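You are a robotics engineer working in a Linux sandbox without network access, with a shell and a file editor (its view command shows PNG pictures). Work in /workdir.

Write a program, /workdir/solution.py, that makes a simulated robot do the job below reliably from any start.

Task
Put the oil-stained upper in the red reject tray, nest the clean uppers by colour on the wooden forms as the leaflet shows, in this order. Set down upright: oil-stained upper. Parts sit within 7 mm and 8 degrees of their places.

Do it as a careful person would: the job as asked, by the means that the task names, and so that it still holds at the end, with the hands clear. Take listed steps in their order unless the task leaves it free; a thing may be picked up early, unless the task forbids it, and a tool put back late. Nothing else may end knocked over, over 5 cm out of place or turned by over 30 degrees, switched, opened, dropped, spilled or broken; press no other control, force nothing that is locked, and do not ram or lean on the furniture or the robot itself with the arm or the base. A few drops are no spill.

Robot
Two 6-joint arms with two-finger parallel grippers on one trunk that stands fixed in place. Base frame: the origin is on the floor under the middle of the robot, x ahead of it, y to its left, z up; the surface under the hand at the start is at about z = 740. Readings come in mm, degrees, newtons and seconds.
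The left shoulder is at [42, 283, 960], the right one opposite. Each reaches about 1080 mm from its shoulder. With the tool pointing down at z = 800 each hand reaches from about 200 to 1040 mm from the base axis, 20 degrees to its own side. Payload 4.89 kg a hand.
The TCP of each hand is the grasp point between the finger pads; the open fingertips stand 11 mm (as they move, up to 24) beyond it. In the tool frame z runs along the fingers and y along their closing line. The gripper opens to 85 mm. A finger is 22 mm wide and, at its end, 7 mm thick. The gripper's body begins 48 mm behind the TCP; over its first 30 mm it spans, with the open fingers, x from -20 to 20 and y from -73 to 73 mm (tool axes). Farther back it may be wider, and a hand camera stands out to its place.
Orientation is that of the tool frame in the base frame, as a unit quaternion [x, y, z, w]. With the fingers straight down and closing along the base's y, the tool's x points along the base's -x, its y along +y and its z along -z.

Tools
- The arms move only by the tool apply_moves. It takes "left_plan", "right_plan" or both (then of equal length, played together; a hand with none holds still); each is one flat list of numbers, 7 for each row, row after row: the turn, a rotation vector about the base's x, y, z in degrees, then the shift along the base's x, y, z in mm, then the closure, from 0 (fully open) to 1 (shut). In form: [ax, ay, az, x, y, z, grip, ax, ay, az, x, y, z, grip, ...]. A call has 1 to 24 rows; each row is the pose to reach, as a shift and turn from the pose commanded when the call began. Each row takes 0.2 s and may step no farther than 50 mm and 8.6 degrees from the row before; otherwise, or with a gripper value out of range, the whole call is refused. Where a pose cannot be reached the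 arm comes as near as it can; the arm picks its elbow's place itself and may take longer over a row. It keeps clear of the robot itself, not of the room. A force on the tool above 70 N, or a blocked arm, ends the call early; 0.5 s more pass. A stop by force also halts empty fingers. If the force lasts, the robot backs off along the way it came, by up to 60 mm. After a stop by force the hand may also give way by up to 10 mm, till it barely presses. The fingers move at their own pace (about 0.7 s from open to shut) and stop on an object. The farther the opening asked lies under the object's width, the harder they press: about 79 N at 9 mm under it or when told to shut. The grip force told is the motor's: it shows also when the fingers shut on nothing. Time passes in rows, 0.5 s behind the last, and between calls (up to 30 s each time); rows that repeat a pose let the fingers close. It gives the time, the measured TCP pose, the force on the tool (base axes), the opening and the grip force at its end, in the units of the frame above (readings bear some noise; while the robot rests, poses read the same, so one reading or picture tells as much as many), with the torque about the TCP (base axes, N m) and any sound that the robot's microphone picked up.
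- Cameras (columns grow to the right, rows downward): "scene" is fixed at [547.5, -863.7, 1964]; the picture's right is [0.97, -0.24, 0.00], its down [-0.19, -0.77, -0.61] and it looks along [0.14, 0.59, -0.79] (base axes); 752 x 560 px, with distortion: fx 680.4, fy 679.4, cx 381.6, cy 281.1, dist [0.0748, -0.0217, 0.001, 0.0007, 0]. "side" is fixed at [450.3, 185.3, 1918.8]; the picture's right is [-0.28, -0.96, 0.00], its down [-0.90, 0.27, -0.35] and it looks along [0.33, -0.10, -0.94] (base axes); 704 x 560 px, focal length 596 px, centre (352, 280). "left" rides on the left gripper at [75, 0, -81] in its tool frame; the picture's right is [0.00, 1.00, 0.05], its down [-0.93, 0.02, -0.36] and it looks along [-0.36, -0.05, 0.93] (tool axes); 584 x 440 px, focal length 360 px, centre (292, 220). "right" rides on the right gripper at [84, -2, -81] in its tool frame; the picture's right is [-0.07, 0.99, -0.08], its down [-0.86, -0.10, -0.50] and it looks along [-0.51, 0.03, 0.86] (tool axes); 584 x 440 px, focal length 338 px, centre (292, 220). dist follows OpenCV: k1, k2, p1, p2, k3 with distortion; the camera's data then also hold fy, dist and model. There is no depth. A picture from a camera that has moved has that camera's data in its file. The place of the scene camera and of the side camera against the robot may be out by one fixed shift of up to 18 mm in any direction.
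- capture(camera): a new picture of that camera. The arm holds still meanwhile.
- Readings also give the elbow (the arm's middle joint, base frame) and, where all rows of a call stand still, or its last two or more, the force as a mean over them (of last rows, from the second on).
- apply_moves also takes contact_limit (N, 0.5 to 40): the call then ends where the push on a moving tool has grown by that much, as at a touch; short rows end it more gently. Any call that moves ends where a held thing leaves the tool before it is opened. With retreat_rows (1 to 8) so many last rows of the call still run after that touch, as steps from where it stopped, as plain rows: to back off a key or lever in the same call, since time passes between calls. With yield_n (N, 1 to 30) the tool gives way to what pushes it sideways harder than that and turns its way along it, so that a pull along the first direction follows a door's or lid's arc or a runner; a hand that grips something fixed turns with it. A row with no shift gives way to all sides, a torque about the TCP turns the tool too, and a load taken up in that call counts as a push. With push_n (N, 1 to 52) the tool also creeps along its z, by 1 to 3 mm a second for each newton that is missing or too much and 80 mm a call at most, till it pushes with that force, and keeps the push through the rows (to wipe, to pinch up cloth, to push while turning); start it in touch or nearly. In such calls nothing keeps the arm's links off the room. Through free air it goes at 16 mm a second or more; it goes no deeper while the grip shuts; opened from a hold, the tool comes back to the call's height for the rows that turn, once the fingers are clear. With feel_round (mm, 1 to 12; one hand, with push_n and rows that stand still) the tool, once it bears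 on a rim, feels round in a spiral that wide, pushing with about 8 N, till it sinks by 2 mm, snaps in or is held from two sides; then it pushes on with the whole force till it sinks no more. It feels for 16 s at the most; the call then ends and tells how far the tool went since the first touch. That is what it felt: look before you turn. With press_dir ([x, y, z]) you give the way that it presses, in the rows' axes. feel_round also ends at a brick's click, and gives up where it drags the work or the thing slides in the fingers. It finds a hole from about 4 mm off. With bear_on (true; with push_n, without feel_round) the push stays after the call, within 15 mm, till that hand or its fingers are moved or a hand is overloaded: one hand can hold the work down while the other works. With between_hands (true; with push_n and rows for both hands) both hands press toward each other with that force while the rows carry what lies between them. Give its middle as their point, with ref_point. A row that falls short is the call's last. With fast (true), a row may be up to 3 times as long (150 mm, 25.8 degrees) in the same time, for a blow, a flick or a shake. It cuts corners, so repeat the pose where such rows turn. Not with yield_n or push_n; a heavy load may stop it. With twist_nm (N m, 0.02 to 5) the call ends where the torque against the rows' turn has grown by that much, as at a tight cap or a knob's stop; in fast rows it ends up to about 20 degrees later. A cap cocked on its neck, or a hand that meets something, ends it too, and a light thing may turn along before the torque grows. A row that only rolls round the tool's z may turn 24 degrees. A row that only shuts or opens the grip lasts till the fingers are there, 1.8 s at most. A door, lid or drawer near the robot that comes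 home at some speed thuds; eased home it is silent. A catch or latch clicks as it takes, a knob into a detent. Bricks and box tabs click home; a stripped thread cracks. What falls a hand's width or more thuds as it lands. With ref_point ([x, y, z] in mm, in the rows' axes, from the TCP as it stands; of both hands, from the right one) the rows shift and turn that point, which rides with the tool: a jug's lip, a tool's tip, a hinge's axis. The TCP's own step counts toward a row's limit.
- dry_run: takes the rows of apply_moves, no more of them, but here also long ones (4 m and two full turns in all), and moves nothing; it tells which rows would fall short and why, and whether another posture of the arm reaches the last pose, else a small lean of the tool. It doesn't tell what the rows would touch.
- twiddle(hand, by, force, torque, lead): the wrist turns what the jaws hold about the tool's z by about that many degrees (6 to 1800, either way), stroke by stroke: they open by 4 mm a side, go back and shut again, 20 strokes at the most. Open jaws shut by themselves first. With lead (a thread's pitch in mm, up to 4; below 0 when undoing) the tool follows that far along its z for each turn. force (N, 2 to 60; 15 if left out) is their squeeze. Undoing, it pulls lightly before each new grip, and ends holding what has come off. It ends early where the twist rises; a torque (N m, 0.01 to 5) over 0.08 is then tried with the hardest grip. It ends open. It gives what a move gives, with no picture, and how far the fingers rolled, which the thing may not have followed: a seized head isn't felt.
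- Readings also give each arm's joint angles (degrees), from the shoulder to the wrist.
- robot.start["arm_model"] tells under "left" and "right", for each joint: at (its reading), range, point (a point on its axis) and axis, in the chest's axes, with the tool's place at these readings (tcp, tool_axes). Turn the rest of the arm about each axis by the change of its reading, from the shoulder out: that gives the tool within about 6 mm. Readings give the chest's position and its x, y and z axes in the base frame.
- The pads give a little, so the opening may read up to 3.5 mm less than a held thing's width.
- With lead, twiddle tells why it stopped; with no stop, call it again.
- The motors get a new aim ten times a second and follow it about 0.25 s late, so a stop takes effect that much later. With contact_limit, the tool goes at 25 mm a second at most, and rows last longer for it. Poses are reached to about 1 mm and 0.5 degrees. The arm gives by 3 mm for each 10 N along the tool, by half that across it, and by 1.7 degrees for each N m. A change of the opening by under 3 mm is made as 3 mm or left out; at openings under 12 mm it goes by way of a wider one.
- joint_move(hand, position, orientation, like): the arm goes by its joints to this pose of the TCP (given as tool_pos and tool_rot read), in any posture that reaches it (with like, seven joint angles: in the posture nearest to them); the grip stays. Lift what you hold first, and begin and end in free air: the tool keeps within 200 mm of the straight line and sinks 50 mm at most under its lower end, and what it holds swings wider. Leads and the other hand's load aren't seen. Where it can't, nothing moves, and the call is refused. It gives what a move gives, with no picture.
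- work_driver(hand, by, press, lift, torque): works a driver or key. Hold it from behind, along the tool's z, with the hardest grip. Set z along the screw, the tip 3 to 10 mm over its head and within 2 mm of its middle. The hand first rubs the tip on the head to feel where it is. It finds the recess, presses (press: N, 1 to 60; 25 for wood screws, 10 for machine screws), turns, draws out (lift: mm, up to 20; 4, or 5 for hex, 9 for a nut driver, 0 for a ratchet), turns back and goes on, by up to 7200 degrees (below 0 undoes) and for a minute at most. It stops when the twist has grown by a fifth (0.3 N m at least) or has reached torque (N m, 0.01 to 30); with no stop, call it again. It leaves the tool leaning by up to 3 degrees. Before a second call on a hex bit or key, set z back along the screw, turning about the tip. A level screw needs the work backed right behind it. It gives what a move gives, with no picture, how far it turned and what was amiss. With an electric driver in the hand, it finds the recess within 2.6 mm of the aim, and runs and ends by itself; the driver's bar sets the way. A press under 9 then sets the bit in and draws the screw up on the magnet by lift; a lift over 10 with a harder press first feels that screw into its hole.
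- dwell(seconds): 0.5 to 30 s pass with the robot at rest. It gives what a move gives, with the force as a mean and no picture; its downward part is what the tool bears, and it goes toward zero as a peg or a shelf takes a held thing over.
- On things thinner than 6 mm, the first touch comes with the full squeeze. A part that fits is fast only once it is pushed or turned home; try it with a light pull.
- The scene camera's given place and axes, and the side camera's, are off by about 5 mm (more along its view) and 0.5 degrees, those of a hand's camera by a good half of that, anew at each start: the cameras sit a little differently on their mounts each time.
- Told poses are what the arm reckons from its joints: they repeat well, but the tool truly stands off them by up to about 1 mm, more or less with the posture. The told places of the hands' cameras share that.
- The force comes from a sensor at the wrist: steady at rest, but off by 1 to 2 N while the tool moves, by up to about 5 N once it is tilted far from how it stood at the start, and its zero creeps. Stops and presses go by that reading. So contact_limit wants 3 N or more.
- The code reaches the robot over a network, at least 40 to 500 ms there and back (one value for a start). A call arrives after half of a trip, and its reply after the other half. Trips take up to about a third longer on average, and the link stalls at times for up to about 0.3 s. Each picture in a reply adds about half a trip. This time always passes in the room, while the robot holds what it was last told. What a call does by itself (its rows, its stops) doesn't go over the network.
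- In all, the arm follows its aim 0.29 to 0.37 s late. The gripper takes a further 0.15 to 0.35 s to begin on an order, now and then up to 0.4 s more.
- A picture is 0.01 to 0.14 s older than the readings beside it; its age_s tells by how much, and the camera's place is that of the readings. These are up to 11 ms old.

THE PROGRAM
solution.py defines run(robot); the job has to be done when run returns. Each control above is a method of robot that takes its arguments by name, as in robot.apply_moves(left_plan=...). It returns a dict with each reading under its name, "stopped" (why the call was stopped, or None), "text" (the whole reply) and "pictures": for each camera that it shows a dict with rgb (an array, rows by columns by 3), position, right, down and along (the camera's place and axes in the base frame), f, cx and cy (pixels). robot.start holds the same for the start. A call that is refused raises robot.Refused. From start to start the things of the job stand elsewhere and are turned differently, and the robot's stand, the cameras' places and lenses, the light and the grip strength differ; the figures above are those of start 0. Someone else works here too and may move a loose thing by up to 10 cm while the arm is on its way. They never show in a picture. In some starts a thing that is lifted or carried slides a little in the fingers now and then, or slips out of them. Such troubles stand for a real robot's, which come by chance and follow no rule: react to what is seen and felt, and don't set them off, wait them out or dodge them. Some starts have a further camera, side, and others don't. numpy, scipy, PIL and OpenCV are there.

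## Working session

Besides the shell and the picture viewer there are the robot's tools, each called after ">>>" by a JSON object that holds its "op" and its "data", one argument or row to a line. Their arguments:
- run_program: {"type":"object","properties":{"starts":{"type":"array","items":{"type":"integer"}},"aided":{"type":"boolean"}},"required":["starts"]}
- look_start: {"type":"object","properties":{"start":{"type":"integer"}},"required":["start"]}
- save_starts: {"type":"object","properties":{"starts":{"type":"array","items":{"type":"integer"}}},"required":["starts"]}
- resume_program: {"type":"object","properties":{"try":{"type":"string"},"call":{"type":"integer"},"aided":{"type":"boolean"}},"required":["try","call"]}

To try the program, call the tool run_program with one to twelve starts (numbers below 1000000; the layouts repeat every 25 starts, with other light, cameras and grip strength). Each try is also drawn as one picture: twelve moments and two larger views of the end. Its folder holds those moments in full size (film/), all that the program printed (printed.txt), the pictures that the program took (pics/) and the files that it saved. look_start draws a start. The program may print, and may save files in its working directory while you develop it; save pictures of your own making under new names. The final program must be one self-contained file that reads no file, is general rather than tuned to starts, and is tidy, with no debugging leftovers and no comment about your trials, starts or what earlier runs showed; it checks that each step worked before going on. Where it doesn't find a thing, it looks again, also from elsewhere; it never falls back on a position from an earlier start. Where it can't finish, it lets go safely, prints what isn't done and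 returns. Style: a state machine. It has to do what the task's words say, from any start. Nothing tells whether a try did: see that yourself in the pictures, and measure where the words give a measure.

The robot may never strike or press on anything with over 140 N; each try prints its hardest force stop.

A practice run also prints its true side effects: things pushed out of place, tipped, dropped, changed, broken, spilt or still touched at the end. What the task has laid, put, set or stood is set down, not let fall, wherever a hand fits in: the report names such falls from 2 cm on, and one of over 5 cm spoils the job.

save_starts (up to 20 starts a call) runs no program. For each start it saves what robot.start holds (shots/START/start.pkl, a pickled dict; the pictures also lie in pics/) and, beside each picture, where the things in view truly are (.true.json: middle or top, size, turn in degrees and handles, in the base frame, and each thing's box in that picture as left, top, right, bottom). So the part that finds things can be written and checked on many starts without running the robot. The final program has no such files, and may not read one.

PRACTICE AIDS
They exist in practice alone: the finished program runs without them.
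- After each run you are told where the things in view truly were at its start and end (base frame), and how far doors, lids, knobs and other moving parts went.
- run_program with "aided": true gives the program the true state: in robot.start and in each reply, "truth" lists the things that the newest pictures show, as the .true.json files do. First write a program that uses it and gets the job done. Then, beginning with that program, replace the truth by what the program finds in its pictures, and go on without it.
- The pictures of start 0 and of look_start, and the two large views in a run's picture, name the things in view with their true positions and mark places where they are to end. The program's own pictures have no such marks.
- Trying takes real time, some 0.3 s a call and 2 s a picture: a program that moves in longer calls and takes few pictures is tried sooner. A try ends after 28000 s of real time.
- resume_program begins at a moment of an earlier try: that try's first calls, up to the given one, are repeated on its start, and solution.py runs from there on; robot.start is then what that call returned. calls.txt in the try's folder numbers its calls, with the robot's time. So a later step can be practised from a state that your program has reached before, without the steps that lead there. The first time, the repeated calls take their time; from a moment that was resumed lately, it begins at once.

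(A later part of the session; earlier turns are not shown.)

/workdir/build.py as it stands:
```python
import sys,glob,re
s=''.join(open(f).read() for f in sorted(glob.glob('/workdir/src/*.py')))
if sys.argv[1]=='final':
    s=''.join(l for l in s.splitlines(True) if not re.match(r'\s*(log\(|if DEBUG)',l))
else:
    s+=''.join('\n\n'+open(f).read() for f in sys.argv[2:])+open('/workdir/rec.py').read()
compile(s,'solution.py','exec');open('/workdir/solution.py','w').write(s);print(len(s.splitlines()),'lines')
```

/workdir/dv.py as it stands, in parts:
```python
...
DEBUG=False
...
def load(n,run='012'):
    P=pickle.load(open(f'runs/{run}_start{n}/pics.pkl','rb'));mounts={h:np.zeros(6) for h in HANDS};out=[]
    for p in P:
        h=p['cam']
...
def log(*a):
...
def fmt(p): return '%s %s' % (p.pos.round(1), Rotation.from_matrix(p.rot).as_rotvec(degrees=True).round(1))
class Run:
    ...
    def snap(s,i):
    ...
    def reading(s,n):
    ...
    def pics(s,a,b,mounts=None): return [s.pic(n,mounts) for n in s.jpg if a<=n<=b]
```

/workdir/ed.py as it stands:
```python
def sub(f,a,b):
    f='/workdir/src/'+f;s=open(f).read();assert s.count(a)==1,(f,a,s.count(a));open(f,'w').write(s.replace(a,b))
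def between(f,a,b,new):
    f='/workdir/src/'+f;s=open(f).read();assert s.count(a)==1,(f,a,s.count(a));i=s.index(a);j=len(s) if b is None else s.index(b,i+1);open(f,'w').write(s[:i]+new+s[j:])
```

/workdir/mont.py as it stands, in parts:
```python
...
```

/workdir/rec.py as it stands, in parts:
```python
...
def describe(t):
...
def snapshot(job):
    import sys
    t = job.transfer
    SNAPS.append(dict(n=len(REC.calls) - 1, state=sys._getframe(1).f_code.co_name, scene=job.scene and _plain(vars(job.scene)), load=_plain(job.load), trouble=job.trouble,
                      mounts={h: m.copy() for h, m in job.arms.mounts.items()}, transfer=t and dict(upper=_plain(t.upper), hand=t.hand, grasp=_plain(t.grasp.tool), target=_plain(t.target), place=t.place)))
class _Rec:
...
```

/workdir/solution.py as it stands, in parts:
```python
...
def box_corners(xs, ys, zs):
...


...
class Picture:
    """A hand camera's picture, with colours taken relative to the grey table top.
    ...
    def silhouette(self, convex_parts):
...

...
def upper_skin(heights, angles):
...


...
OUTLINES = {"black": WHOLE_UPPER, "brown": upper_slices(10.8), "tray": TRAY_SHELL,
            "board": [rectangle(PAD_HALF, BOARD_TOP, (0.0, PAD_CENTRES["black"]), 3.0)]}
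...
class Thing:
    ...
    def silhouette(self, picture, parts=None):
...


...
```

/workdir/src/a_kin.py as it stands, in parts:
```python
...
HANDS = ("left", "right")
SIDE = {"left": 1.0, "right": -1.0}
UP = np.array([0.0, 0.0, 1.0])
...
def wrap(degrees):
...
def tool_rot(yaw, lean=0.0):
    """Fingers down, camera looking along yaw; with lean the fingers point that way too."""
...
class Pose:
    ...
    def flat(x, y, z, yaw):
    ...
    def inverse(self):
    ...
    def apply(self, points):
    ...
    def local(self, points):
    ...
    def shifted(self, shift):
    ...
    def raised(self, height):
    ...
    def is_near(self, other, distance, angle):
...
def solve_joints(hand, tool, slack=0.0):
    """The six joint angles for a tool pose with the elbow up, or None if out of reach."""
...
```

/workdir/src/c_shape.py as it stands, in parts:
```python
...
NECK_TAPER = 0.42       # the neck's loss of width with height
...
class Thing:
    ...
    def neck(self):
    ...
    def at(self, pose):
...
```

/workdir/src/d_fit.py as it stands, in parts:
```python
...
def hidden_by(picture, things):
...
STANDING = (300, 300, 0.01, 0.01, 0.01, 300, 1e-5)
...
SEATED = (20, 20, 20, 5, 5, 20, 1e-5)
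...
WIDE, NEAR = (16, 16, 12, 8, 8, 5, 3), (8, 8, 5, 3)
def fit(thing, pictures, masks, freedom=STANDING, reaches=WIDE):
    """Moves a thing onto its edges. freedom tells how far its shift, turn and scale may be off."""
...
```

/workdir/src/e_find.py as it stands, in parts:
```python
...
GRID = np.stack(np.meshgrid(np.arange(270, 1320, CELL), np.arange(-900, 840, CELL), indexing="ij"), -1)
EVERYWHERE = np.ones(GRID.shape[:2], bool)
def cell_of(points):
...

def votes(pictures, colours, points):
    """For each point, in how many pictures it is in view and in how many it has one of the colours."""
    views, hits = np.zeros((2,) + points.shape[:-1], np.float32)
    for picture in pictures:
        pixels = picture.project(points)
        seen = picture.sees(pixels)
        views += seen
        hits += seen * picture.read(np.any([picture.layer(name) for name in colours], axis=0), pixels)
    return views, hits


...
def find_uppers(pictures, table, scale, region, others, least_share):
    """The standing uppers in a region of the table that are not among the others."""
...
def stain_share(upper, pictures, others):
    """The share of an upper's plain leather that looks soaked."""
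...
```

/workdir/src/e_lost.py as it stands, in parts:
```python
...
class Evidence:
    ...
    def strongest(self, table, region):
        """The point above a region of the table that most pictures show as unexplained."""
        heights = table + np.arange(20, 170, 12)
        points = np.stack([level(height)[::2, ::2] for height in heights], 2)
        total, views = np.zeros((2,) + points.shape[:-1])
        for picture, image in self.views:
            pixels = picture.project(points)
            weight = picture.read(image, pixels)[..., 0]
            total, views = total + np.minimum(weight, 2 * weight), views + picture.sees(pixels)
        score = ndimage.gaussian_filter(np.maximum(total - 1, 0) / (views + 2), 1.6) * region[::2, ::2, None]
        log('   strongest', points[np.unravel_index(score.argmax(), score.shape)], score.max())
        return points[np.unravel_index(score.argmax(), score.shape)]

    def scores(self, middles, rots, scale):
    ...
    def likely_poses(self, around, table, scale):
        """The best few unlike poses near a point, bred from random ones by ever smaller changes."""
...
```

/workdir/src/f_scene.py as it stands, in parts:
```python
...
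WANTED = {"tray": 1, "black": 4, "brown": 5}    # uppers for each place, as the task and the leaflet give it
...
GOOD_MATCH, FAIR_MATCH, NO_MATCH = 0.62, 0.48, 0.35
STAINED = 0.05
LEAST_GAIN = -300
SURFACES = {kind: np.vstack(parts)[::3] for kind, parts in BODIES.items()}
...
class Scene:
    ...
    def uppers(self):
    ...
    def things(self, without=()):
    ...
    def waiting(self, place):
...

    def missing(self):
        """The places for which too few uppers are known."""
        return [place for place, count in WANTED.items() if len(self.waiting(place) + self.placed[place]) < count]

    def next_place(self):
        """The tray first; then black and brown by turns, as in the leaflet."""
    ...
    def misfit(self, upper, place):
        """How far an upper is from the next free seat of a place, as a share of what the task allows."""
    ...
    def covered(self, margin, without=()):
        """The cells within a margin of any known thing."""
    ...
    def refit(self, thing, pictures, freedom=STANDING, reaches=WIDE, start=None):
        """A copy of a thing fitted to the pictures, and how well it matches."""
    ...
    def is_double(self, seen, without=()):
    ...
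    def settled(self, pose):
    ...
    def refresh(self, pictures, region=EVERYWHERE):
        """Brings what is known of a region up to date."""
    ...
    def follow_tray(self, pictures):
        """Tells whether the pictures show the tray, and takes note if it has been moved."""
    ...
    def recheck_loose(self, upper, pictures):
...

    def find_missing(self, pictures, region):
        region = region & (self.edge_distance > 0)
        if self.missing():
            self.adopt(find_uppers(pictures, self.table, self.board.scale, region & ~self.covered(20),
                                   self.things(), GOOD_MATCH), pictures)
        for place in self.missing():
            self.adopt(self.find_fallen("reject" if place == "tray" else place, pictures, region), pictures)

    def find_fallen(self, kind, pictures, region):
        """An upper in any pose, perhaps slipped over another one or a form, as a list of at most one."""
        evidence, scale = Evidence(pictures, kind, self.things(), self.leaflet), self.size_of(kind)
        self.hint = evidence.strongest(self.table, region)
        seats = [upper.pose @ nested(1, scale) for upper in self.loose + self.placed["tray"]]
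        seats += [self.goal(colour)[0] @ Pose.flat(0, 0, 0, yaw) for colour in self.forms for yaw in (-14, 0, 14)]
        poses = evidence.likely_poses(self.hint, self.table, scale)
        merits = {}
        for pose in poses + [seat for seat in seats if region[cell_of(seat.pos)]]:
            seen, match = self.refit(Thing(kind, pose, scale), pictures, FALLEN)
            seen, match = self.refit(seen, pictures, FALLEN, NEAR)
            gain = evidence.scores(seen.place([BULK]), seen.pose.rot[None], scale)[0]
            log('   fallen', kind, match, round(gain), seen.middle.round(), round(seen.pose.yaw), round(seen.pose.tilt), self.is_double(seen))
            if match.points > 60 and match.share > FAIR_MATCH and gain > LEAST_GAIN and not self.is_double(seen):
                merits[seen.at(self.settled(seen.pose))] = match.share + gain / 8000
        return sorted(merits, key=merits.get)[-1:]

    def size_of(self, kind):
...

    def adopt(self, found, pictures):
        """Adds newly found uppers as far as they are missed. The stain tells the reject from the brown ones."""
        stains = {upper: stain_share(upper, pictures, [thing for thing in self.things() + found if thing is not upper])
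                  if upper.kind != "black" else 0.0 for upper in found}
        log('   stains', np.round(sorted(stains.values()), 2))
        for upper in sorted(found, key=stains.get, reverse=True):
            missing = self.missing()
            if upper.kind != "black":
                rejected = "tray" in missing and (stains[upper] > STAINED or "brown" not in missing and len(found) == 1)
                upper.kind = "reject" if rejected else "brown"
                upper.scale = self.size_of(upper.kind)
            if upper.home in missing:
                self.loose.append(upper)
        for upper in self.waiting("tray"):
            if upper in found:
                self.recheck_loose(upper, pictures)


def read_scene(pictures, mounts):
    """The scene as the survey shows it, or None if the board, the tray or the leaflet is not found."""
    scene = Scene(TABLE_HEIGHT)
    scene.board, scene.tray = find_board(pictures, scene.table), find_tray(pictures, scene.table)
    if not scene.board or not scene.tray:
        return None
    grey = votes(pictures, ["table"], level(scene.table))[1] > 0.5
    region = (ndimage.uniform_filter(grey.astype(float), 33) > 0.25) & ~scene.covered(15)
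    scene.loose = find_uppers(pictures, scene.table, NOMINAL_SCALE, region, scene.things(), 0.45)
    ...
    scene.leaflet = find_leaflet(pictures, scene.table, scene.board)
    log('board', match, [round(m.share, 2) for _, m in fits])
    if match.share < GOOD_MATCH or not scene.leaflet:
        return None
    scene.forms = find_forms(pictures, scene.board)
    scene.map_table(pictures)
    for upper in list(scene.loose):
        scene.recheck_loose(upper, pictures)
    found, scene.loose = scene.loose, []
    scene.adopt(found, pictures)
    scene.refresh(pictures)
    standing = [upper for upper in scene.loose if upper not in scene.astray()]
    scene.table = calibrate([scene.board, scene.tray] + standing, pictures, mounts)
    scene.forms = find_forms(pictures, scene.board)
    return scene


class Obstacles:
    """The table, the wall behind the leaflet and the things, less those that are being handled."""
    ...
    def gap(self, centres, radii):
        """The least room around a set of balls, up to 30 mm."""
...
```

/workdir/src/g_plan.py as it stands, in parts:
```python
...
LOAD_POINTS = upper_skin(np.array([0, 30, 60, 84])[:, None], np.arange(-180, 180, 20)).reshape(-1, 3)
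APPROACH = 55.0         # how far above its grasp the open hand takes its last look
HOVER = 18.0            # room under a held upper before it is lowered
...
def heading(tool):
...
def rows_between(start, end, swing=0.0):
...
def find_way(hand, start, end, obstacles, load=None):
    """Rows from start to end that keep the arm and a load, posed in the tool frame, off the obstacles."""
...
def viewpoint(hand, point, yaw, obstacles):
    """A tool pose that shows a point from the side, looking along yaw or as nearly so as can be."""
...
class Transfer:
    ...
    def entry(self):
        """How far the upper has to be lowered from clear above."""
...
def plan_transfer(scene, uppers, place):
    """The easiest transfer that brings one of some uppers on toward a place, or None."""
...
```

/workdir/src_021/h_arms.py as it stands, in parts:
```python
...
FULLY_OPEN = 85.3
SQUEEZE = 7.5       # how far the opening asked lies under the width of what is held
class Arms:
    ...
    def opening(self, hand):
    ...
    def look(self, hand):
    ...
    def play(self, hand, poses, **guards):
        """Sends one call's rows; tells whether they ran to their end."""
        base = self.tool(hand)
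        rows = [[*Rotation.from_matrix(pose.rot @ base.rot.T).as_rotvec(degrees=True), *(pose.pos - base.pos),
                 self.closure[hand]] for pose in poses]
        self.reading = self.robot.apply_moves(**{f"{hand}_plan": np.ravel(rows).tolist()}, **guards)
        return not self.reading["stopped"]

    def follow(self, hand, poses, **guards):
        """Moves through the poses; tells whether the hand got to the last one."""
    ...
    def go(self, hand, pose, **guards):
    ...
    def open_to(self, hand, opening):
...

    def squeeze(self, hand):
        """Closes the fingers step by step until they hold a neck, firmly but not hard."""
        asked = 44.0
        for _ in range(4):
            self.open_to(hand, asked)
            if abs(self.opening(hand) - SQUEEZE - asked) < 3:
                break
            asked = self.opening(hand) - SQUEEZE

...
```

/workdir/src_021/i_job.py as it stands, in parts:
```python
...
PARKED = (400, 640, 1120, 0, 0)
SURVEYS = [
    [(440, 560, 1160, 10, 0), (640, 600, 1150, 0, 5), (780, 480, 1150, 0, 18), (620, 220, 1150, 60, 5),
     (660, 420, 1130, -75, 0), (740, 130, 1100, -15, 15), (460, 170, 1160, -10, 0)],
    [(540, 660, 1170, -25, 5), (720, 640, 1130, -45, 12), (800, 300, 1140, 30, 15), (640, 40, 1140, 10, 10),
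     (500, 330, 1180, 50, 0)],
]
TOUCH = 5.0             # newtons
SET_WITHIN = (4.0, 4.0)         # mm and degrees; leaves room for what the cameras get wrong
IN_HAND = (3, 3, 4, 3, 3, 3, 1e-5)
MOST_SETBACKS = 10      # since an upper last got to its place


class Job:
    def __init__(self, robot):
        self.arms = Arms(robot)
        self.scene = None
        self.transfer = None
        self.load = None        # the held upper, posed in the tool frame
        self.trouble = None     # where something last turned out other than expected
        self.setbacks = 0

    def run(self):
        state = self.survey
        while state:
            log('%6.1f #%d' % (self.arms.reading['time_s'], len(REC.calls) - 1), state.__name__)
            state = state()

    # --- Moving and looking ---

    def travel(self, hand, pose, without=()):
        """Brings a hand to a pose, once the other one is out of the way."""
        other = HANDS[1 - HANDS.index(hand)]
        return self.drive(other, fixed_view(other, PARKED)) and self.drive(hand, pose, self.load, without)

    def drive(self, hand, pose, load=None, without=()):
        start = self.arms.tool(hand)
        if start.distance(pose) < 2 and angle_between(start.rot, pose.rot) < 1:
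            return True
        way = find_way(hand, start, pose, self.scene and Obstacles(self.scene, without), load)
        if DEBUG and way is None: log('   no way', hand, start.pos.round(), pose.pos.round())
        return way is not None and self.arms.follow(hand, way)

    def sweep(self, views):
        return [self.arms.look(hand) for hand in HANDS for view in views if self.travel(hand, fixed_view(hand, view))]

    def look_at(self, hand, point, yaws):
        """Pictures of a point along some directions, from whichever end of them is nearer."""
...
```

```bash
cd /workdir && cat > w.py <<'E'
from ed import *
sub('f_scene.py','LEAST_GAIN = -300','LEAST_GAIN = -1200.0    # mm^2; even a true upper loses some at its edges')
sub('e_lost.py','''        return points[np.unravel_index(score.argmax(), score.shape)]
''','''        return points[np.unravel_index(score.argmax(), score.shape)] if score.max() > 0.002 else None
''')
sub('e_lost.py','as unexplained."""','as unexplained, if any."""')
sub('f_scene.py','poses = evidence.likely_poses(self.hint, self.table, scale)','poses = [] if self.hint is None else evidence.likely_poses(self.hint, self.table, scale)')
sub('h_arms.py','''        self.reading = self.robot.apply_moves(**{f"{hand}_plan": np.ravel(rows).tolist()}, **guards)
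        return not self.reading["stopped"]
''','''        return self.attempt(self.robot.apply_moves, **{f"{hand}_plan": np.ravel(rows).tolist()}, **guards)

    def attempt(self, control, **arguments):
        try:
            self.reading = control(**arguments)
        except self.robot.Refused:
            log('   REFUSED', _tb.format_exc()[-300:])
            return False
        return not self.reading["stopped"]

    def swing(self, hand, pose):
        """Goes by the joints to a pose in free air, in the posture that the arm began with."""
        return self.attempt(self.robot.joint_move, hand=hand, position=pose.pos.tolist(),
                            orientation=Rotation.from_matrix(pose.rot).as_quat().tolist(),
                            like=list(self.robot.start[f"{hand}_joint angles"]))
''')
between('i_job.py','TOUCH = 5.0',None,'''TOUCH = 5.0             # newtons
SEATED_WITHIN = (0.55, 0.7, 0.85, 0.95)     # shares of what is allowed, from the first attempt on
MOST_SETBACKS = 14      # since the job last got a step further


class Job:
    def __init__(self, robot):
        self.arms = Arms(robot)
        self.scene = None
        self.transfer = None
        self.load = None        # the held upper, posed in the tool frame
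        self.held_width = None
        self.doubts = []        # where things may not be as they are known
        self.furthest = 0       # the most uppers that have been in place
        self.setbacks = 0
        self.misfits = 0        # how often the next upper has been set down too far off

    def run(self):
        state = self.survey
        while state:
            log('%6.1f #%d' % (self.arms.reading['time_s'], len(REC.calls) - 1), state.__name__)
            state = state()

    # --- States ---

    def survey(self):
        pictures = []
        for views in SURVEYS:
            pictures += self.sweep(views)
            self.scene = read_scene(pictures, self.arms.mounts) or self.scene
            if self.scene and not self.scene.missing():
                break
        if DEBUG: snapshot(self)
        return self.choose if self.scene else self.finish

    def choose(self):
        scene = self.scene
        if self.setbacks > MOST_SETBACKS:
            return self.finish
        if self.doubts:
            return self.search_nearby
        place, astray = scene.next_place(), scene.astray()
        due = [upper for upper in astray if upper.home == place and upper.pose.tilt < 20 and self.misfits < 3]
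        self.transfer = plan_transfer(scene, due, place) or plan_transfer(scene, astray, None)
        if not self.transfer and scene.missing():
            return self.search_everywhere
        if not self.transfer and not place:
            return self.inspect
        self.transfer = self.transfer or plan_transfer(scene, scene.waiting(place), place)
        if DEBUG: describe(self.transfer)
        return self.approach if self.transfer else self.make_room

    def make_room(self):
        """No upper that is due can be taken, so one of their neighbours is moved aside."""
        scene = self.scene
        due = scene.waiting(scene.next_place())
        neighbours = [other for other in scene.loose if any(
            0 < np.linalg.norm(other.middle - upper.neck) < 190 for upper in due)]
        self.transfer = plan_transfer(scene, neighbours, None)
        self.setback("No hand can get at the next upper", due[0].middle)
        if DEBUG: describe(self.transfer)
        return self.approach if self.transfer else self.choose if self.setbacks < 4 else self.finish

    def approach(self):
        upper, hand = self.transfer.upper, self.transfer.hand
        if not self.travel(hand, self.transfer.pick().raised(APPROACH)):
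            return self.setback("The hand did not get to the upper", upper.middle)
        seen = self.sighted(WIDE, (10, 8))
        if not seen:
            return self.setback("The upper is not where it was", upper.middle)
        upper.pose = seen
        return self.grasp

    def grasp(self):
        upper, hand, pick = self.transfer.upper, self.transfer.hand, self.transfer.pick()
        rows = [pick.raised(APPROACH)] + rows_between(pick.raised(APPROACH), pick)
        if self.arms.follow(hand, rows, contact_limit=TOUCH) and self.sighted(NEAR, (12, 10)):
            self.arms.squeeze(hand)
            log('   width', self.arms.opening(hand), self.arms.reading[f"{hand}_finger_force"])
            if self.holds():
                self.load = upper.at(self.arms.tool(hand).inverse() @ upper.pose)
                self.held_width = self.arms.opening(hand)
                if upper in self.scene.astray() and self.misfits not in (1, 2):
                    self.doubts.append(upper.middle)
                return self.carry
        self.let_go()
        return self.setback("The fingers did not get the upper", upper.middle)

    def carry(self):
        transfer, hand = self.transfer, self.transfer.hand
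        above = transfer.target.raised(transfer.entry())
        arrived = (self.arms.go(hand, self.arms.tool(hand).raised(HOVER)) and self.keep_hold()
                   and self.travel(hand, above @ self.load.pose.inverse(), [transfer.upper]))
        if not self.keep_hold():
            return self.lost()
        if not arrived:
            return self.turn_back("The upper could not be brought to its place")
        if DEBUG: snapshot(self)
        return self.sight_tray if transfer.place == "tray" else self.set_down

    def sight_tray(self):
        scene, picture = self.scene, self.arms.look(self.transfer.hand)
        tray = replace(scene.tray)
        hidden = hidden_by(picture, scene.uppers() + [self.load.at(picture.tool @ self.load.pose)])
        match = fit(tray, [picture], [hidden], STANDING, NEAR)
        log('   tray under the load', match, fmt(scene.tray.pose.inverse() @ tray.pose))
        if match.points > 20 and (match.share < NO_MATCH or not tray.pose.is_near(scene.tray.pose, 12, 6)):
            return self.turn_back("The tray is not where it was")
        return self.set_down

    def set_down(self):
        transfer, hand = self.transfer, self.transfer.hand
        seat = transfer.target @ self.load.pose.inverse()
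        above = seat.raised(transfer.entry())
        slowly = [seat.raised(height) for height in np.arange(8, -26, -1.5)]
        self.arms.follow(hand, [above] + rows_between(above, seat.raised(10)) + slowly, contact_limit=TOUCH)
        log('   touch', (self.arms.tool(hand).pos - seat.pos).round(1), self.arms.reading[f"{hand}_contact_force"], self.arms.opening(hand))
        if not self.holds():
            return self.lost()
        if self.arms.tool(hand).pos[2] > seat.pos[2] + 16 and not self.turned_back():
            return self.turn_back("The upper met something above its place")
        transfer.upper.pose = transfer.target
        self.let_go()
        return self.verify

    def verify(self):
        scene, upper, place = self.scene, self.transfer.upper, self.transfer.place
        pictures = []
        for yaws in ((-80, 80), (-30, 30)):
            pictures += self.look_at(self.transfer.hand, upper.middle, yaws)
            seen, match = scene.refit(upper, pictures, SEATED)
            if match.share > GOOD_MATCH and match.points > 60:
                break
        if DEBUG: snapshot(self)
        log('   seen', match, fmt(upper.pose.inverse() @ seen.pose))
        if match.share < FAIR_MATCH or match.points < 40 or scene.is_double(seen, [upper]):
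            scene.loose.remove(upper)
            return self.setback("The upper is not seen where it was set down", upper.middle)
        upper.pose = scene.settled(seen.pose) if place is None else seen.pose
        if place is None:
            self.setbacks += 1
            return self.choose
        if place == "tray":
            scene.follow_tray(pictures)
        log('   misfit', round(scene.misfit(upper, place), 2))
        if scene.misfit(upper, place) > SEATED_WITHIN[min(self.misfits, 3)]:
            self.misfits += 1
            return self.setback("The upper sits off its place")
        scene.loose.remove(upper)
        scene.placed[place].append(upper)
        self.misfits = 0
        if sum(map(len, scene.placed.values())) > self.furthest:
            self.furthest, self.setbacks = self.furthest + 1, 0
        return self.choose

    def search_nearby(self):
        spot = np.append(self.doubts[-1][:2], self.scene.table + 40)
        self.doubts = [doubt for doubt in self.doubts if np.hypot(*(doubt - spot)[:2]) > 60]
        yaws = np.array((-110, -40, 40, 110)) + 15 * (self.setbacks % 3 - 1)
        if DEBUG: snapshot(self)
        self.scene.refresh(self.look_at(self.nearest_hand(spot), spot, yaws), cells_around(spot, 240))
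        if DEBUG: snapshot(self)
        return self.choose

    def search_everywhere(self):
        scene, known = self.scene, list(self.scene.loose)
        if DEBUG: snapshot(self)
        scene.refresh(self.sweep(SURVEYS[self.setbacks % 4 // 2]))
        if DEBUG: snapshot(self)
        self.doubts += [upper.middle for upper in scene.astray() if upper not in known]
        return self.setback("An upper is nowhere to be seen", scene.hint) if scene.missing() else self.choose

    def inspect(self):
        scene = self.scene
        for holder in (scene.board, scene.tray):
            spot = holder.pose.pos + 50 * UP
            scene.refresh(self.look_at(self.nearest_hand(spot), spot, (-80, 0, 80)), cells_around(spot, 120))
        if DEBUG: snapshot(self)
        return self.setback("An upper has left its place") if scene.loose or scene.missing() else self.finish

    def finish(self):
        for hand in HANDS:
            self.park(hand)
        if not self.scene:
            print("Not done: the board, the tray, the leaflet or the uppers were not found; nothing was moved.")
            return None
        short = {place: count - len(self.scene.placed[place]) for place, count in WANTED.items()}
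        for place in filter(short.get, short):
            print("Not done: the oil-stained upper is not in its place in the reject tray." if place == "tray" else
                  f"Not done: {short[place]} of the {WANTED[place]} clean {place} uppers are not nested on their form.")
        if not any(short.values()):
            print("Done: the oil-stained upper stands in the reject tray and the clean uppers are nested by colour.")
        return None

    # --- When something goes wrong ---

    def setback(self, what, where=None):
        log('  SETBACK', what, None if where is None else where.round())
        print(f"{what}.")
        self.setbacks += 1
        if where is not None:
            self.doubts.append(where)
        return self.choose

    def lost(self):
        where = self.arms.tool(self.transfer.hand).apply(self.load.middle)
        self.scene.loose.remove(self.transfer.upper)
        self.let_go()
        return self.setback("An upper slipped out of the fingers", where)

    def turned_back(self):
        return self.transfer.target is self.transfer.upper.pose

    def turn_back(self, what):
        """Brings the held upper back to where it came from; failing that, lowers it where it is."""
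        transfer, hand = self.transfer, self.transfer.hand
        self.setback(what, transfer.target.pos)
        if not self.turned_back():
            self.transfer = replace(transfer, target=transfer.upper.pose, place=None)
            return self.carry
        tool = self.arms.tool(hand)
        self.arms.go(hand, tool.raised(self.scene.table - tool.pos[2]), contact_limit=TOUCH)
        self.scene.loose.remove(transfer.upper)
        self.let_go()
        return self.setback("The upper was set down on the way", tool.pos)

    # --- Holding ---

    def holds(self):
        return self.arms.holds(self.transfer.hand)

    def keep_hold(self):
        """Tells whether the upper is still held. If it has slid, takes note and tightens the grip."""
        hand = self.transfer.hand
        if 25 < self.arms.opening(hand) < self.held_width - 0.8:
            self.arms.squeeze(hand, self.arms.opening(hand))
            slide = (self.held_width - self.arms.opening(hand)) / NECK_TAPER
            log('   slid', round(slide, 1))
            self.load.pose, self.held_width = self.load.pose.shifted((0, 0, min(slide, 15))), self.arms.opening(hand)
        return self.holds()

    def let_go(self):
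        hand = self.transfer.hand
        self.load = None
        self.arms.open_to(hand, FULLY_OPEN)
        self.arms.go(hand, self.arms.tool(hand).raised(APPROACH))

    # --- Moving and looking ---

    def nearest_hand(self, point):
        """The hand on the side of a point; near the middle, the one that is already there."""
        return min(HANDS, key=lambda hand: np.linalg.norm(self.arms.tool(hand).pos - point) - 1.5 * SIDE[hand] * point[1])

    def travel(self, hand, pose, without=()):
        """Brings a hand to a pose, once the other one is out of the way."""
        return self.park(HANDS[1 - HANDS.index(hand)]) and self.drive(hand, pose, self.load, without)

    def park(self, hand):
        parked, tool = fixed_view(hand, PARKED), self.arms.tool(hand)
        if self.drive(hand, parked):
            return True
        tool = self.arms.tool(hand)
        self.arms.go(hand, tool.raised(max(parked.pos[2] - tool.pos[2], 0)))
        return self.arms.tool(hand).pos[2] > parked.pos[2] - 100 and self.arms.swing(hand, parked)

    def drive(self, hand, pose, load=None, without=()):
        start = self.arms.tool(hand)
        if start.is_near(pose, 2, 1):
            return True
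        way = find_way(hand, start, pose, self.scene and Obstacles(self.scene, without), load)
        if DEBUG and way is None: log('   no way', hand, start.pos.round(), pose.pos.round())
        return way is not None and self.arms.follow(hand, way)

    def sweep(self, views):
        return [self.arms.look(hand) for hand in HANDS for view in views if self.travel(hand, fixed_view(hand, view))]

    def look_at(self, hand, point, yaws):
        """Pictures of a point along some directions, counted from that toward the leaflet."""
        obstacles, now = Obstacles(self.scene), heading(self.arms.tool(hand))
        yaws = self.scene.leaflet.yaw + np.array(yaws)
        yaws = min(yaws, yaws[::-1], key=lambda order: abs(wrap(order[0] - now)))
        views = [viewpoint(hand, point, yaw, obstacles) for yaw in yaws]
        return [self.arms.look(hand) for view in views if view and self.travel(hand, view)]

    def sighted(self, reaches, within):
        """The upper's pose as the hand sees it from where it is, or None unless it is about as it was."""
        upper = self.transfer.upper
        seen, match = self.scene.refit(upper, [self.arms.look(self.transfer.hand)], reaches=reaches)
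        log('   sighted', match, upper.pose.local(seen.pose.pos).round(1), round(wrap(seen.pose.yaw - upper.pose.yaw), 1))
        if upper in self.scene.astray():
            return upper.pose if match.points < 50 or match.share > NO_MATCH and upper.pose.is_near(seen.pose, 16, 12) else None
        return self.scene.settled(seen.pose) if match.share > GOOD_MATCH and upper.pose.is_near(seen.pose, *within) else None


def fixed_view(hand, view):
    x, y, z, yaw, lean = view
    return Pose(np.array([x, SIDE[hand] * y, z], float), tool_rot(SIDE[hand] * yaw, lean))


def run(robot):
    Job(robot).run()
''')
sub('i_job.py','parked, tool = fixed_view(hand, PARKED), self.arms.tool(hand)','parked = fixed_view(hand, PARKED)')
sub('h_arms.py','def squeeze(self, hand):','def squeeze(self, hand, width=51.0):')
sub('h_arms.py','asked = 44.0','asked = width - SQUEEZE')
sub('e_find.py','def votes(','''def cells_around(point, radius):
    return np.linalg.norm(GRID - point[:2], axis=-1) < radius


def votes(''')
E
python w.py && sed -i 's/trouble=job.trouble/trouble=list(job.doubts)/' rec.py && cat > xdrop.py <<'E'
# practice only: opens the fingers at random places to exercise the recovery
_carry = Job.carry
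_X = dict(rng=None, n=0)
def carry(self):
    if _X['rng'] is None: _X['rng'] = np.random.default_rng(int(abs(self.scene.table) * 1e6) % 100000)
    rng, t, scene = _X['rng'], self.transfer, self.scene
    if t.place and self.setbacks == 0 and rng.random() < 0.75:
        hand = t.hand
        self.arms.go(hand, self.arms.tool(hand).raised(HOVER))
        victims = [v for v in scene.things([t.upper]) if v.kind != 'board' and SIDE[hand] * v.pose.pos[1] > -120 and (v.kind != 'tray' or t.place == 'tray') and scene.edge_distance[cell_of(v.pose.pos)] > 120]
        for _ in range(25 * self.holds()):
            v = victims[rng.integers(len(victims))]
            c = v.pose.pos[:2] + rng.normal(0, 40, 2)
            for z in (60, 90, 125, 150, 175, 200):
                pose = Pose.flat(*c, scene.table + z, t.upper.pose.yaw + rng.random() * wrap(t.target.yaw - t.upper.pose.yaw)) @ self.load.pose.inverse()
                ob = Obstacles(scene, [t.upper])
                if ob.gap((pose @ self.load.pose).apply(np.vstack([LOAD_POINTS * k for k in (.3, .6, 1)]) * self.load.scale), 0.0) > 15: break
            if solve_joints(hand, pose) is not None and find_way(hand, self.arms.tool(hand), pose, ob, self.load):
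                if self.travel(hand, pose, [t.upper]):
                    log('  INJECT over', v.kind, z)
                    self.arms.open_to(hand, FULLY_OPEN)
                return self.lost()
    return _carry(self)
Job.carry = carry
E
python build.py dev xdrop.py && cat > w.py <<'E'
from dv import *
import dv
dv.VERB=True
R=Run(202);M={h:np.zeros(6) for h in HANDS};S=read_scene(R.pics(0,30,M),M);print([(u.kind,round(u.scale,3)) for u in S.things()],S.astray())
E
python w.py | grep -v cand | tail -32
```

```text
1824 lines
   brown [720.58 379.59 733.82] 111 [(0.75, 366), (0.47, 391)]
   black [340.66 248.54 739.91] -133 [(0.13, 121)]
   brown [1011.5  -310.09  745.8 ] -23 [(0.29, 370)]
   brown [ 510.48 -731.27  739.77] 123 [(0.08, 133), (0.13, 142)]
   brown [ 710.36 -745.55  739.92] 80 [(0.13, 200), (0.1, 170)]
   brown [1264.16 -251.84  740.63] 173 [(0.12, 120), (0.16, 101)]
   score 1.2208188
   board Match(share=0.8654970760233918, points=855) [0.86, 0.86, 0.87]
      loose brown [ 639. -423.  736.] Match(share=0.9476190476190476, points=420)
      loose brown [ 797. -328.  736.] Match(share=0.9767441860465116, points=473)
      loose black [945. 204. 736.] Match(share=0.984, points=500)
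      loose brown [ 798. -494.  736.] Match(share=0.982646420824295, points=461)
      loose black [ 589. -247.  736.] Match(share=0.9944341372912802, points=539)
      loose brown [636.  82. 736.] Match(share=0.9865319865319865, points=297)
      loose brown [768. 234. 736.] Match(share=0.9583333333333334, points=456)
      loose black [995. 326. 736.] Match(share=0.9976851851851852, points=432)
      loose black [847.  87. 736.] Match(share=0.9905808477237049, points=637)
      loose brown [719. 377. 736.] Match(share=0.9777158774373259, points=359)
      stains [0.   0.   0.   0.   0.   0.   0.   0.   0.02 0.15]
      loose reject [ 639. -423.  736.] Match(share=0.9694835680751174, points=426)
      tray Match(share=0.8416523235800344, points=581) [-0. -0. -0.] [ 0. -0. -0.]
      loose reject [ 642. -423.  736.] Match(share=0.971764705882353, points=425)
      loose brown [719. 377. 736.] Match(share=0.9777158774373259, points=359)
      loose brown [ 797. -328.  736.] Match(share=0.9767441860465116, points=473)
      loose black [945. 204. 736.] Match(share=0.984, points=500)
      loose brown [ 798. -494.  736.] Match(share=0.982646420824295, points=461)
      loose black [ 589. -247.  736.] Match(share=0.9944341372912802, points=539)
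      loose brown [636.  82. 736.] Match(share=0.98989898989899, points=297)
      loose brown [768. 234. 736.] Match(share=0.956140350877193, points=456)
      loose black [995. 326. 736.] Match(share=0.9976851851851852, points=432)
      loose black [847.  87. 736.] Match(share=0.9905808477237049, points=637)
[('reject', np.float64(1.058)), ('brown', np.float64(1.051)), ('brown', np.float64(1.051)), ('black', np.float64(1.051)), ('brown', np.float64(1.051)), ('black', np.float64(1.051)), ('brown', np.float64(1.051)), ('brown', np.float64(1.051)), ('black', np.float64(1.051)), ('black', np.float64(1.051)), ('form', np.float64(1.051)), ('form', np.float64(1.051)), ('board', np.float64(1.051)), ('tray', np.float64(1.058))] []
```

```bash
cd /workdir && cat > w.py <<'E'
from ed import *
between('f_scene.py','    def find_missing(','    def find_fallen','''    def find_missing(self, pictures, region):
        if self.missing():
            region, known, reject_lost = region & (self.edge_distance > 0), len(self.loose), self.short_of("tray")
            self.loose += find_uppers(pictures, self.table, self.board.scale, region & ~self.covered(20),
                                      self.things(), GOOD_MATCH)
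            for kind, places in (("black", ["black"]), ("brown", ["brown"]), ("reject", ["brown", "tray"])):
                if self.short_of(places[-1]) > 0 and sum(map(self.short_of, places)) > 0:
                    self.loose += self.find_fallen(kind, pictures, region)
            if reject_lost:
                self.tell_reject(self.loose[known:] or self.loose * (self.short_of("brown") < 0), pictures)

''')
between('f_scene.py','    def adopt(','def read_scene','''    def tell_reject(self, suspects, pictures):
        """Marks the one that shows a stain as the reject."""
        stains = {upper: stain_share(upper, pictures, self.things([upper]))
                  for upper in suspects if upper.kind != "black"}
        log('   stains', np.round(sorted(stains.values()), 2))
        if max(stains.values(), default=0) > STAINED:
            for upper in stains:
                upper.kind = "reject" if upper is max(stains, key=stains.get) else "brown"
                upper.scale = self.size_of(upper.kind)
            self.recheck_loose(self.waiting("tray")[0], pictures)


''')
sub('f_scene.py','''    def missing(self):
        """The places for which too few uppers are known."""
        return [place for place, count in WANTED.items() if len(self.waiting(place) + self.placed[place]) < count]
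''','''    def short_of(self, place):
        return WANTED[place] - len(self.waiting(place) + self.placed[place])

    def missing(self):
        """The places for which too few uppers are known."""
        return [place for place in WANTED if self.short_of(place) > 0]
''')
sub('f_scene.py','''    found, scene.loose = scene.loose, []
    scene.adopt(found, pictures)
    scene.refresh(pictures)
''','''    scene.tell_reject(scene.loose, pictures)
    scene.find_missing(pictures, EVERYWHERE)
''')
E
python w.py; python build.py dev xdrop.py; cat > w.py <<'E'
from dv import *
R=Run(202);M={h:np.zeros(6) for h in HANDS};S=read_scene(R.pics(0,30,M),M);print([(u.kind,round(float(u.scale),3)) for u in S.things()],S.astray())
E
python w.py; df -h /workdir | tail -1; du -sh runs
```

```text
1823 lines
[('reject', 1.058), ('brown', 1.051), ('black', 1.051), ('brown', 1.051), ('black', 1.051), ('brown', 1.051), ('brown', 1.051), ('black', 1.051), ('black', 1.051), ('brown', 1.051), ('form', 1.051), ('form', 1.051), ('board', 1.051), ('tray', 1.058)] []
/dev/vda        252G  2.9G   79G   4% /
873M	runs
```

>>> {"op": "run_program", "data": {
  "starts": [304,305,306,307],
  "aided": true
}}

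```text
start 304: the program crashed; ended at 42 s after 30 calls; force stops 0; side effects: none; picture: runs/022_start304/film.png
truly, at the start (base frame, mm): oil-stained upper middle [541.0, 171.0, 784.0], turned 30.0 degrees; red reject tray top [756.0, -566.0, 736.0], turned 95.0 degrees; small brown upper middle [831.0, 260.0, 781.0], turned 169.0 degrees; small brown upper middle [592.0, 407.0, 781.0], turned 49.0 degrees; small brown upper middle [822.0, -397.0, 781.0], turned -16.0 degrees; small brown upper middle [796.0, 119.0, 781.0], turned 41.0 degrees; small brown upper middle [573.0, -93.0, 781.0], turned 138.0 degrees; small black upper middle [778.0, -254.0, 781.0], turned 0.0 degrees; small black upper middle [596.0, -402.0, 781.0], turned 159.0 degrees; small black upper middle [794.0, 427.0, 781.0], turned 15.0 degrees; small black upper middle [531.0, -283.0, 781.0], turned 31.0 degrees; red reject tray middle [756.0, -566.0, 747.0], turned -85.0 degrees; orange t-shirt middle [712.0, -791.0, 776.0], its own corners (two of the hem, then the upper outer ends) [[703.0, -698.0, 736.0], [731.0, -802.0, 734.0], [582.0, -712.0, 744.0], [771.0, -722.0, 733.0]], the middle of its top edge [681.0, -902.0, 736.0], 12% lying open
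truly, at the end (base frame, mm): oil-stained upper middle [541.0, 171.0, 784.0], turned 30.0 degrees; red reject tray top [756.0, -566.0, 736.0], turned 95.0 degrees; small brown upper middle [831.0, 260.0, 781.0], turned 169.0 degrees; small brown upper middle [592.0, 407.0, 781.0], turned 49.0 degrees; small brown upper middle [822.0, -397.0, 781.0], turned -16.0 degrees; small brown upper middle [796.0, 119.0, 781.0], turned 41.0 degrees; small brown upper middle [573.0, -93.0, 781.0], turned 138.0 degrees; small black upper middle [778.0, -254.0, 781.0], turned 0.0 degrees; small black upper middle [596.0, -402.0, 781.0], turned 159.0 degrees; small black upper middle [794.0, 427.0, 781.0], turned 15.0 degrees; small black upper middle [531.0, -283.0, 781.0], turned 31.0 degrees
truly, parts that move: light switch rocker turns from -7 (shut) to 7 (open) degrees: 7 at the start, 7 to 7 on the way, 7 at the end
Traceback (most recent call last):
  File "solution.py", line 1819, in run
    try: _run(REC)
         ~~~~^^^^^
  File "solution.py", line 1750, in run
    Job(robot).run()
    ~~~~~~~~~~~~~~^^
  File "solution.py", line 1471, in run
    state = state()
  File "solution.py", line 1499, in choose
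    if DEBUG: describe(self.transfer)
              ~~~~~~~~^^^^^^^^^^^^^^^
  File "solution.py", line 1788, in describe
    g = t.grasp.tool; h = round(heading(g)); lean = round(np.degrees(np.arcsin((turn_z(-h) @ g.rot[:, 2])[0])))
        ^^^^^^^^^^^^
AttributeError: 'Grasp' object has no attribute 'tool'

start 305: the program crashed; ended at 45 s after 30 calls; force stops 0; side effects: none; picture: runs/022_start305/film.png
truly, at the start (base frame, mm): oil-stained upper middle [831.0, 583.0, 798.0], turned 124.0 degrees; red reject tray top [731.0, -417.0, 751.0], turned 105.0 degrees; small brown upper middle [907.0, -109.0, 797.0], turned 12.0 degrees; small brown upper middle [525.0, 519.0, 797.0], turned 160.0 degrees; small brown upper middle [705.0, -118.0, 797.0], turned 26.0 degrees; small brown upper middle [978.0, -304.0, 797.0], turned 19.0 degrees; small brown upper middle [818.0, 276.0, 797.0], turned 26.0 degrees; small black upper middle [590.0, 172.0, 797.0], turned -144.0 degrees; small black upper middle [836.0, 443.0, 797.0], turned -176.0 degrees; small black upper middle [570.0, 359.0, 797.0], turned -3.0 degrees; small black upper middle [746.0, -265.0, 797.0], turned -179.0 degrees; red reject tray middle [731.0, -417.0, 762.0], turned -75.0 degrees
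truly, at the end (base frame, mm): oil-stained upper middle [831.0, 583.0, 798.0], turned 124.0 degrees; red reject tray top [731.0, -417.0, 751.0], turned 105.0 degrees; small brown upper middle [907.0, -109.0, 797.0], turned 12.0 degrees; small brown upper middle [525.0, 519.0, 797.0], turned 160.0 degrees; small brown upper middle [705.0, -118.0, 797.0], turned 26.0 degrees; small brown upper middle [978.0, -304.0, 797.0], turned 19.0 degrees; small brown upper middle [818.0, 276.0, 797.0], turned 26.0 degrees; small black upper middle [590.0, 172.0, 797.0], turned -144.0 degrees; small black upper middle [836.0, 443.0, 797.0], turned -176.0 degrees; small black upper middle [570.0, 359.0, 797.0], turned -3.0 degrees; small black upper middle [746.0, -265.0, 797.0], turned -179.0 degrees
Traceback (most recent call last):
  File "solution.py", line 1819, in run
    try: _run(REC)
         ~~~~^^^^^
  File "solution.py", line 1750, in run
    Job(robot).run()
    ~~~~~~~~~~~~~~^^
  File "solution.py", line 1471, in run
    state = state()
  File "solution.py", line 1499, in choose
    if DEBUG: describe(self.transfer)
              ~~~~~~~~^^^^^^^^^^^^^^^
  File "solution.py", line 1788, in describe
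    g = t.grasp.tool; h = round(heading(g)); lean = round(np.degrees(np.arcsin((turn_z(-h) @ g.rot[:, 2])[0])))
        ^^^^^^^^^^^^
AttributeError: 'Grasp' object has no attribute 'tool'

start 306: the program crashed; ended at 43 s after 30 calls; force stops 0; side effects: none; picture: runs/022_start306/film.png
truly, at the start (base frame, mm): oil-stained upper middle [685.0, -273.0, 791.0], turned 29.0 degrees; red reject tray top [849.0, -441.0, 744.0], turned 99.0 degrees; small brown upper middle [670.0, 103.0, 792.0], turned -26.0 degrees; small brown upper middle [714.0, 565.0, 792.0], turned 146.0 degrees; small brown upper middle [952.0, -152.0, 792.0], turned -9.0 degrees; small brown upper middle [963.0, 214.0, 792.0], turned 13.0 degrees; small brown upper middle [892.0, 569.0, 792.0], turned -121.0 degrees; small black upper middle [632.0, -58.0, 792.0], turned 171.0 degrees; small black upper middle [968.0, 390.0, 792.0], turned 8.0 degrees; small black upper middle [678.0, 410.0, 792.0], turned -34.0 degrees; small black upper middle [944.0, -274.0, 792.0], turned -5.0 degrees
truly, at the end (base frame, mm): oil-stained upper middle [685.0, -273.0, 791.0], turned 29.0 degrees; red reject tray top [849.0, -441.0, 744.0], turned 99.0 degrees; small brown upper middle [670.0, 103.0, 792.0], turned -26.0 degrees; small brown upper middle [714.0, 565.0, 792.0], turned 146.0 degrees; small brown upper middle [952.0, -152.0, 792.0], turned -9.0 degrees; small brown upper middle [963.0, 214.0, 792.0], turned 13.0 degrees; small brown upper middle [892.0, 569.0, 792.0], turned -121.0 degrees; small black upper middle [632.0, -58.0, 792.0], turned 171.0 degrees; small black upper middle [968.0, 390.0, 792.0], turned 8.0 degrees; small black upper middle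 [678.0, 410.0, 792.0], turned -34.0 degrees; small black upper middle [944.0, -274.0, 792.0], turned -5.0 degrees
Traceback (most recent call last):
  File "solution.py", line 1819, in run
    try: _run(REC)
         ~~~~^^^^^
  File "solution.py", line 1750, in run
    Job(robot).run()
    ~~~~~~~~~~~~~~^^
  File "solution.py", line 1471, in run
    state = state()
  File "solution.py", line 1499, in choose
    if DEBUG: describe(self.transfer)
              ~~~~~~~~^^^^^^^^^^^^^^^
  File "solution.py", line 1788, in describe
    g = t.grasp.tool; h = round(heading(g)); lean = round(np.degrees(np.arcsin((turn_z(-h) @ g.rot[:, 2])[0])))
        ^^^^^^^^^^^^
AttributeError: 'Grasp' object has no attribute 'tool'

start 307: the program crashed; ended at 44 s after 30 calls; force stops 0; side effects: none; picture: runs/022_start307/film.png
truly, at the start (base frame, mm): oil-stained upper middle [648.0, 227.0, 797.0], turned 92.0 degrees; red reject tray top [830.0, -675.0, 750.0], turned 71.0 degrees; small brown upper middle [712.0, 36.0, 797.0], turned -77.0 degrees; small brown upper middle [808.0, 152.0, 797.0], turned -12.0 degrees; small brown upper middle [887.0, -424.0, 797.0], turned -4.0 degrees; small brown upper middle [1001.0, 147.0, 797.0], turned -5.0 degrees; small brown upper middle [1115.0, 263.0, 797.0], turned -24.0 degrees; small black upper middle [702.0, -512.0, 797.0], turned 176.0 degrees; small black upper middle [636.0, -224.0, 797.0], turned 116.0 degrees; small black upper middle [901.0, 18.0, 797.0], turned 7.0 degrees; small black upper middle [885.0, -550.0, 797.0], turned -23.0 degrees
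truly, at the end (base frame, mm): oil-stained upper middle [648.0, 227.0, 797.0], turned 92.0 degrees; red reject tray top [830.0, -675.0, 750.0], turned 71.0 degrees; small brown upper middle [712.0, 36.0, 797.0], turned -77.0 degrees; small brown upper middle [808.0, 152.0, 797.0], turned -12.0 degrees; small brown upper middle [887.0, -424.0, 797.0], turned -4.0 degrees; small brown upper middle [1001.0, 147.0, 797.0], turned -5.0 degrees; small brown upper middle [1115.0, 263.0, 797.0], turned -24.0 degrees; small black upper middle [702.0, -512.0, 797.0], turned 176.0 degrees; small black upper middle [636.0, -224.0, 797.0], turned 116.0 degrees; small black upper middle [901.0, 18.0, 797.0], turned 7.0 degrees; small black upper middle [885.0, -550.0, 797.0], turned -23.0 degrees
Traceback (most recent call last):
  File "solution.py", line 1819, in run
    try: _run(REC)
         ~~~~^^^^^
  File "solution.py", line 1750, in run
    Job(robot).run()
    ~~~~~~~~~~~~~~^^
  File "solution.py", line 1471, in run
    state = state()
  File "solution.py", line 1499, in choose
    if DEBUG: describe(self.transfer)
              ~~~~~~~~^^^^^^^^^^^^^^^
  File "solution.py", line 1788, in describe
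    g = t.grasp.tool; h = round(heading(g)); lean = round(np.degrees(np.arcsin((turn_z(-h) @ g.rot[:, 2])[0])))
        ^^^^^^^^^^^^
AttributeError: 'Grasp' object has no attribute 'tool'
```

```bash
cd /workdir && sed -i 's/g = t.grasp.tool;/g = t.grasp;/; s/grasp=_plain(t.grasp.tool)/grasp=_plain(Pose(np.zeros(3), t.grasp.rot))/; s/lean = round(np.degrees(np.arcsin((turn_z(-h) @ g.rot\[:, 2\])\[0\])))/v = turn_z(-h) @ g.rot[:, 2]; lean = (round(np.degrees(np.arctan2(v[0], -v[2]))), g.short)/' rec.py && python build.py dev xdrop.py && python -m pyflakes solution.py 2>&1 | head; cat > mock.py <<'E'
"""A crude stand-in robot: kinematic arms, flat-shaded things. For exercising rare code paths."""
import sys,runpy,numpy as np,cv2,os,pickle
import dv
from dv import Pose,Thing,Rotation,HANDS,turn,turn_z,UP
class Mock:
    class Refused(Exception): pass
    def __init__(s,run,hook=None):
        R=dv.Run(run);s.S=R.snap(0)['scene'];s.hook=hook or (lambda *a:None);s.t=0;s.held={}
        s.tool={h:R.tool(0,h) for h in HANDS};s.w={h:85.2 for h in HANDS};s.f={h:0 for h in HANDS}
        P=R.pics(0,30);s.cam={p.hand:(p.tool.inverse()@p.told,p.focal[0]) for p in P}
        s.start=s.read()
    def read(s,stopped=None):
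        r=dict(time_s=s.t,stopped=stopped)
        for h in HANDS: r.update({h+'_tool_pos':s.tool[h].pos.tolist(),h+'_tool_rot':Rotation.from_matrix(s.tool[h].rot).as_quat().tolist(),h+'_grip_width':s.w[h],h+'_finger_force':s.f[h],h+'_contact_force':[0,0,0],h+'_joint angles':[0]*7})
        return r
    def capture(s,camera):
        c,f=s.cam[camera];c=s.tool[camera]@c
        d=dict(rgb=np.full((440,584,3),170,np.uint8),position=c.pos,right=c.rot[:,0],down=c.rot[:,1],along=c.rot[:,2],f=f,cx=292,cy=220)
        p=dv.Picture(d,camera,s.tool[camera],s.w[camera],np.zeros(6));im=d['rgb'];S=s.S
        for sl,F in ((68,(142,45,-45,-125,-160)),(190,(142,45,-45,-140))):
            for y in F: im[p.silhouette([S.leaflet.apply([(sl+a)*dv.LEAFLET_SLOPE+(0,y+b,0) for a in(-22,22) for b in(-20,20)])])>0]=(60,45,20)
        C=dict(black=(25,25,25),brown=(130,90,30),reject=(130,90,30),tray=(160,45,50),board=(170,130,60),form=(170,120,70))
        for t in sorted(S.things(),key=lambda t:(t.kind not in('board','tray'),-np.linalg.norm(t.middle-c.pos)-3*(t.kind=='form'))):
            if t.kind in('brown','reject'): im[t.silhouette(p)>0]=200;im[t.silhouette(p,dv.OUTLINES[t.kind])>0]=C[t.kind]
            else: im[t.silhouette(p)>0]=C[t.kind]
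            if t.kind=='board': im[t.silhouette(p,dv.OUTLINES['board'])>0]=30;im[p.silhouette([S.forms['black'].place(dv.box_corners((-84,-72),(-30,30),(0,)))])>0]=190
            if t.kind=='reject' and t.pose.local(c.pos)@(.7,0,.7)>60: im[p.silhouette([t.place(dv.upper_skin(np.array([18,40])[:,None],np.array([-25,0,25])).reshape(-1,3))])>0]=(58,52,50)
        im[p.fingers]=40
        return dict(pictures={camera:d},stopped=None)
    def joint_move(s,hand,position,orientation,like):
        s.tool[hand]=Pose(np.array(position),Rotation.from_quat(orientation).as_matrix());return s.read()
    def apply_moves(s,contact_limit=None,**kw):
        (k,rows),=kw.items();h=k[:-5];rows=np.reshape(rows,(-1,7));base=s.tool[h];assert len(rows)<=24;S=s.S
        for r in rows:
            new=Pose(base.pos+r[3:6],Rotation.from_rotvec(r[:3],degrees=True).as_matrix()@base.rot)
            assert new.is_near(s.tool[h],50,8.6);s.tool[h]=new;s.t+=.2;ask=85.3*(1-r[6])
            if h in s.held:
                u,rel,w=s.held[h];u.pose=new@rel
                if ask>w: del s.held[h]
                elif contact_limit:
                    below=[o.pose.pos[2]+(0 if o.kind=='form' else 4 if o.kind=='tray' else 11.3*o.scale) for o in S.things([u]) if np.hypot(*(o.pose.pos-u.pose.pos)[:2])<30 and o.kind!='board']
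                    if (u.pose.pos[2] if u.pose.tilt<20 else u.place(dv.LOAD_POINTS)[:,2].min())<max(below+[S.table])+.8: return s.read('touch as much as was asked')
            elif ask<60:
                near=[u for u in S.uppers() if np.linalg.norm(u.neck-new.pos)<18]
                if near: u=max(near,key=lambda u:u.neck[2]);s.held[h]=(u,new.inverse()@u.pose,48.)
            s.w[h],s.f[h]=(s.held[h][2],35) if h in s.held else (ask,0)
            why=s.hook(s,h)
            if why: s.w[h],s.f[h]=(s.held[h][2],35) if h in s.held else (ask,0);return s.read(why)
        return s.read()
def play(run,hook):
    m=Mock(run,hook);d=f'/tmp/mock{os.getpid()}';os.makedirs(d,exist_ok=True);os.chdir(d)
    try: runpy.run_path('/workdir/solution.py')['run'](m)
    finally: os.chdir('/workdir');print(d+'/log.txt')
    return m
if __name__=='__main__': play(int(sys.argv[1]),None)
E
time python mock.py 304
```

```text
1823 lines
python3.13: No module named pyflakes
An upper slipped out of the fingers.
An upper slipped out of the fingers.
The upper is not seen where it was set down.
An upper slipped out of the fingers.
An upper slipped out of the fingers.
An upper is nowhere to be seen.
The upper is not where it was.
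An upper is nowhere to be seen.
An upper is nowhere to be seen.
The upper is not seen where it was set down.
An upper slipped out of the fingers.
An upper slipped out of the fingers.
An upper slipped out of the fingers.
An upper slipped out of the fingers.
Done: the oil-stained upper stands in the reject tray and the clean uppers are nested by colour.
/tmp/mock2856/log.txt
real	2m35.718s
user	2m3.620s
sys	0m6.980s
```

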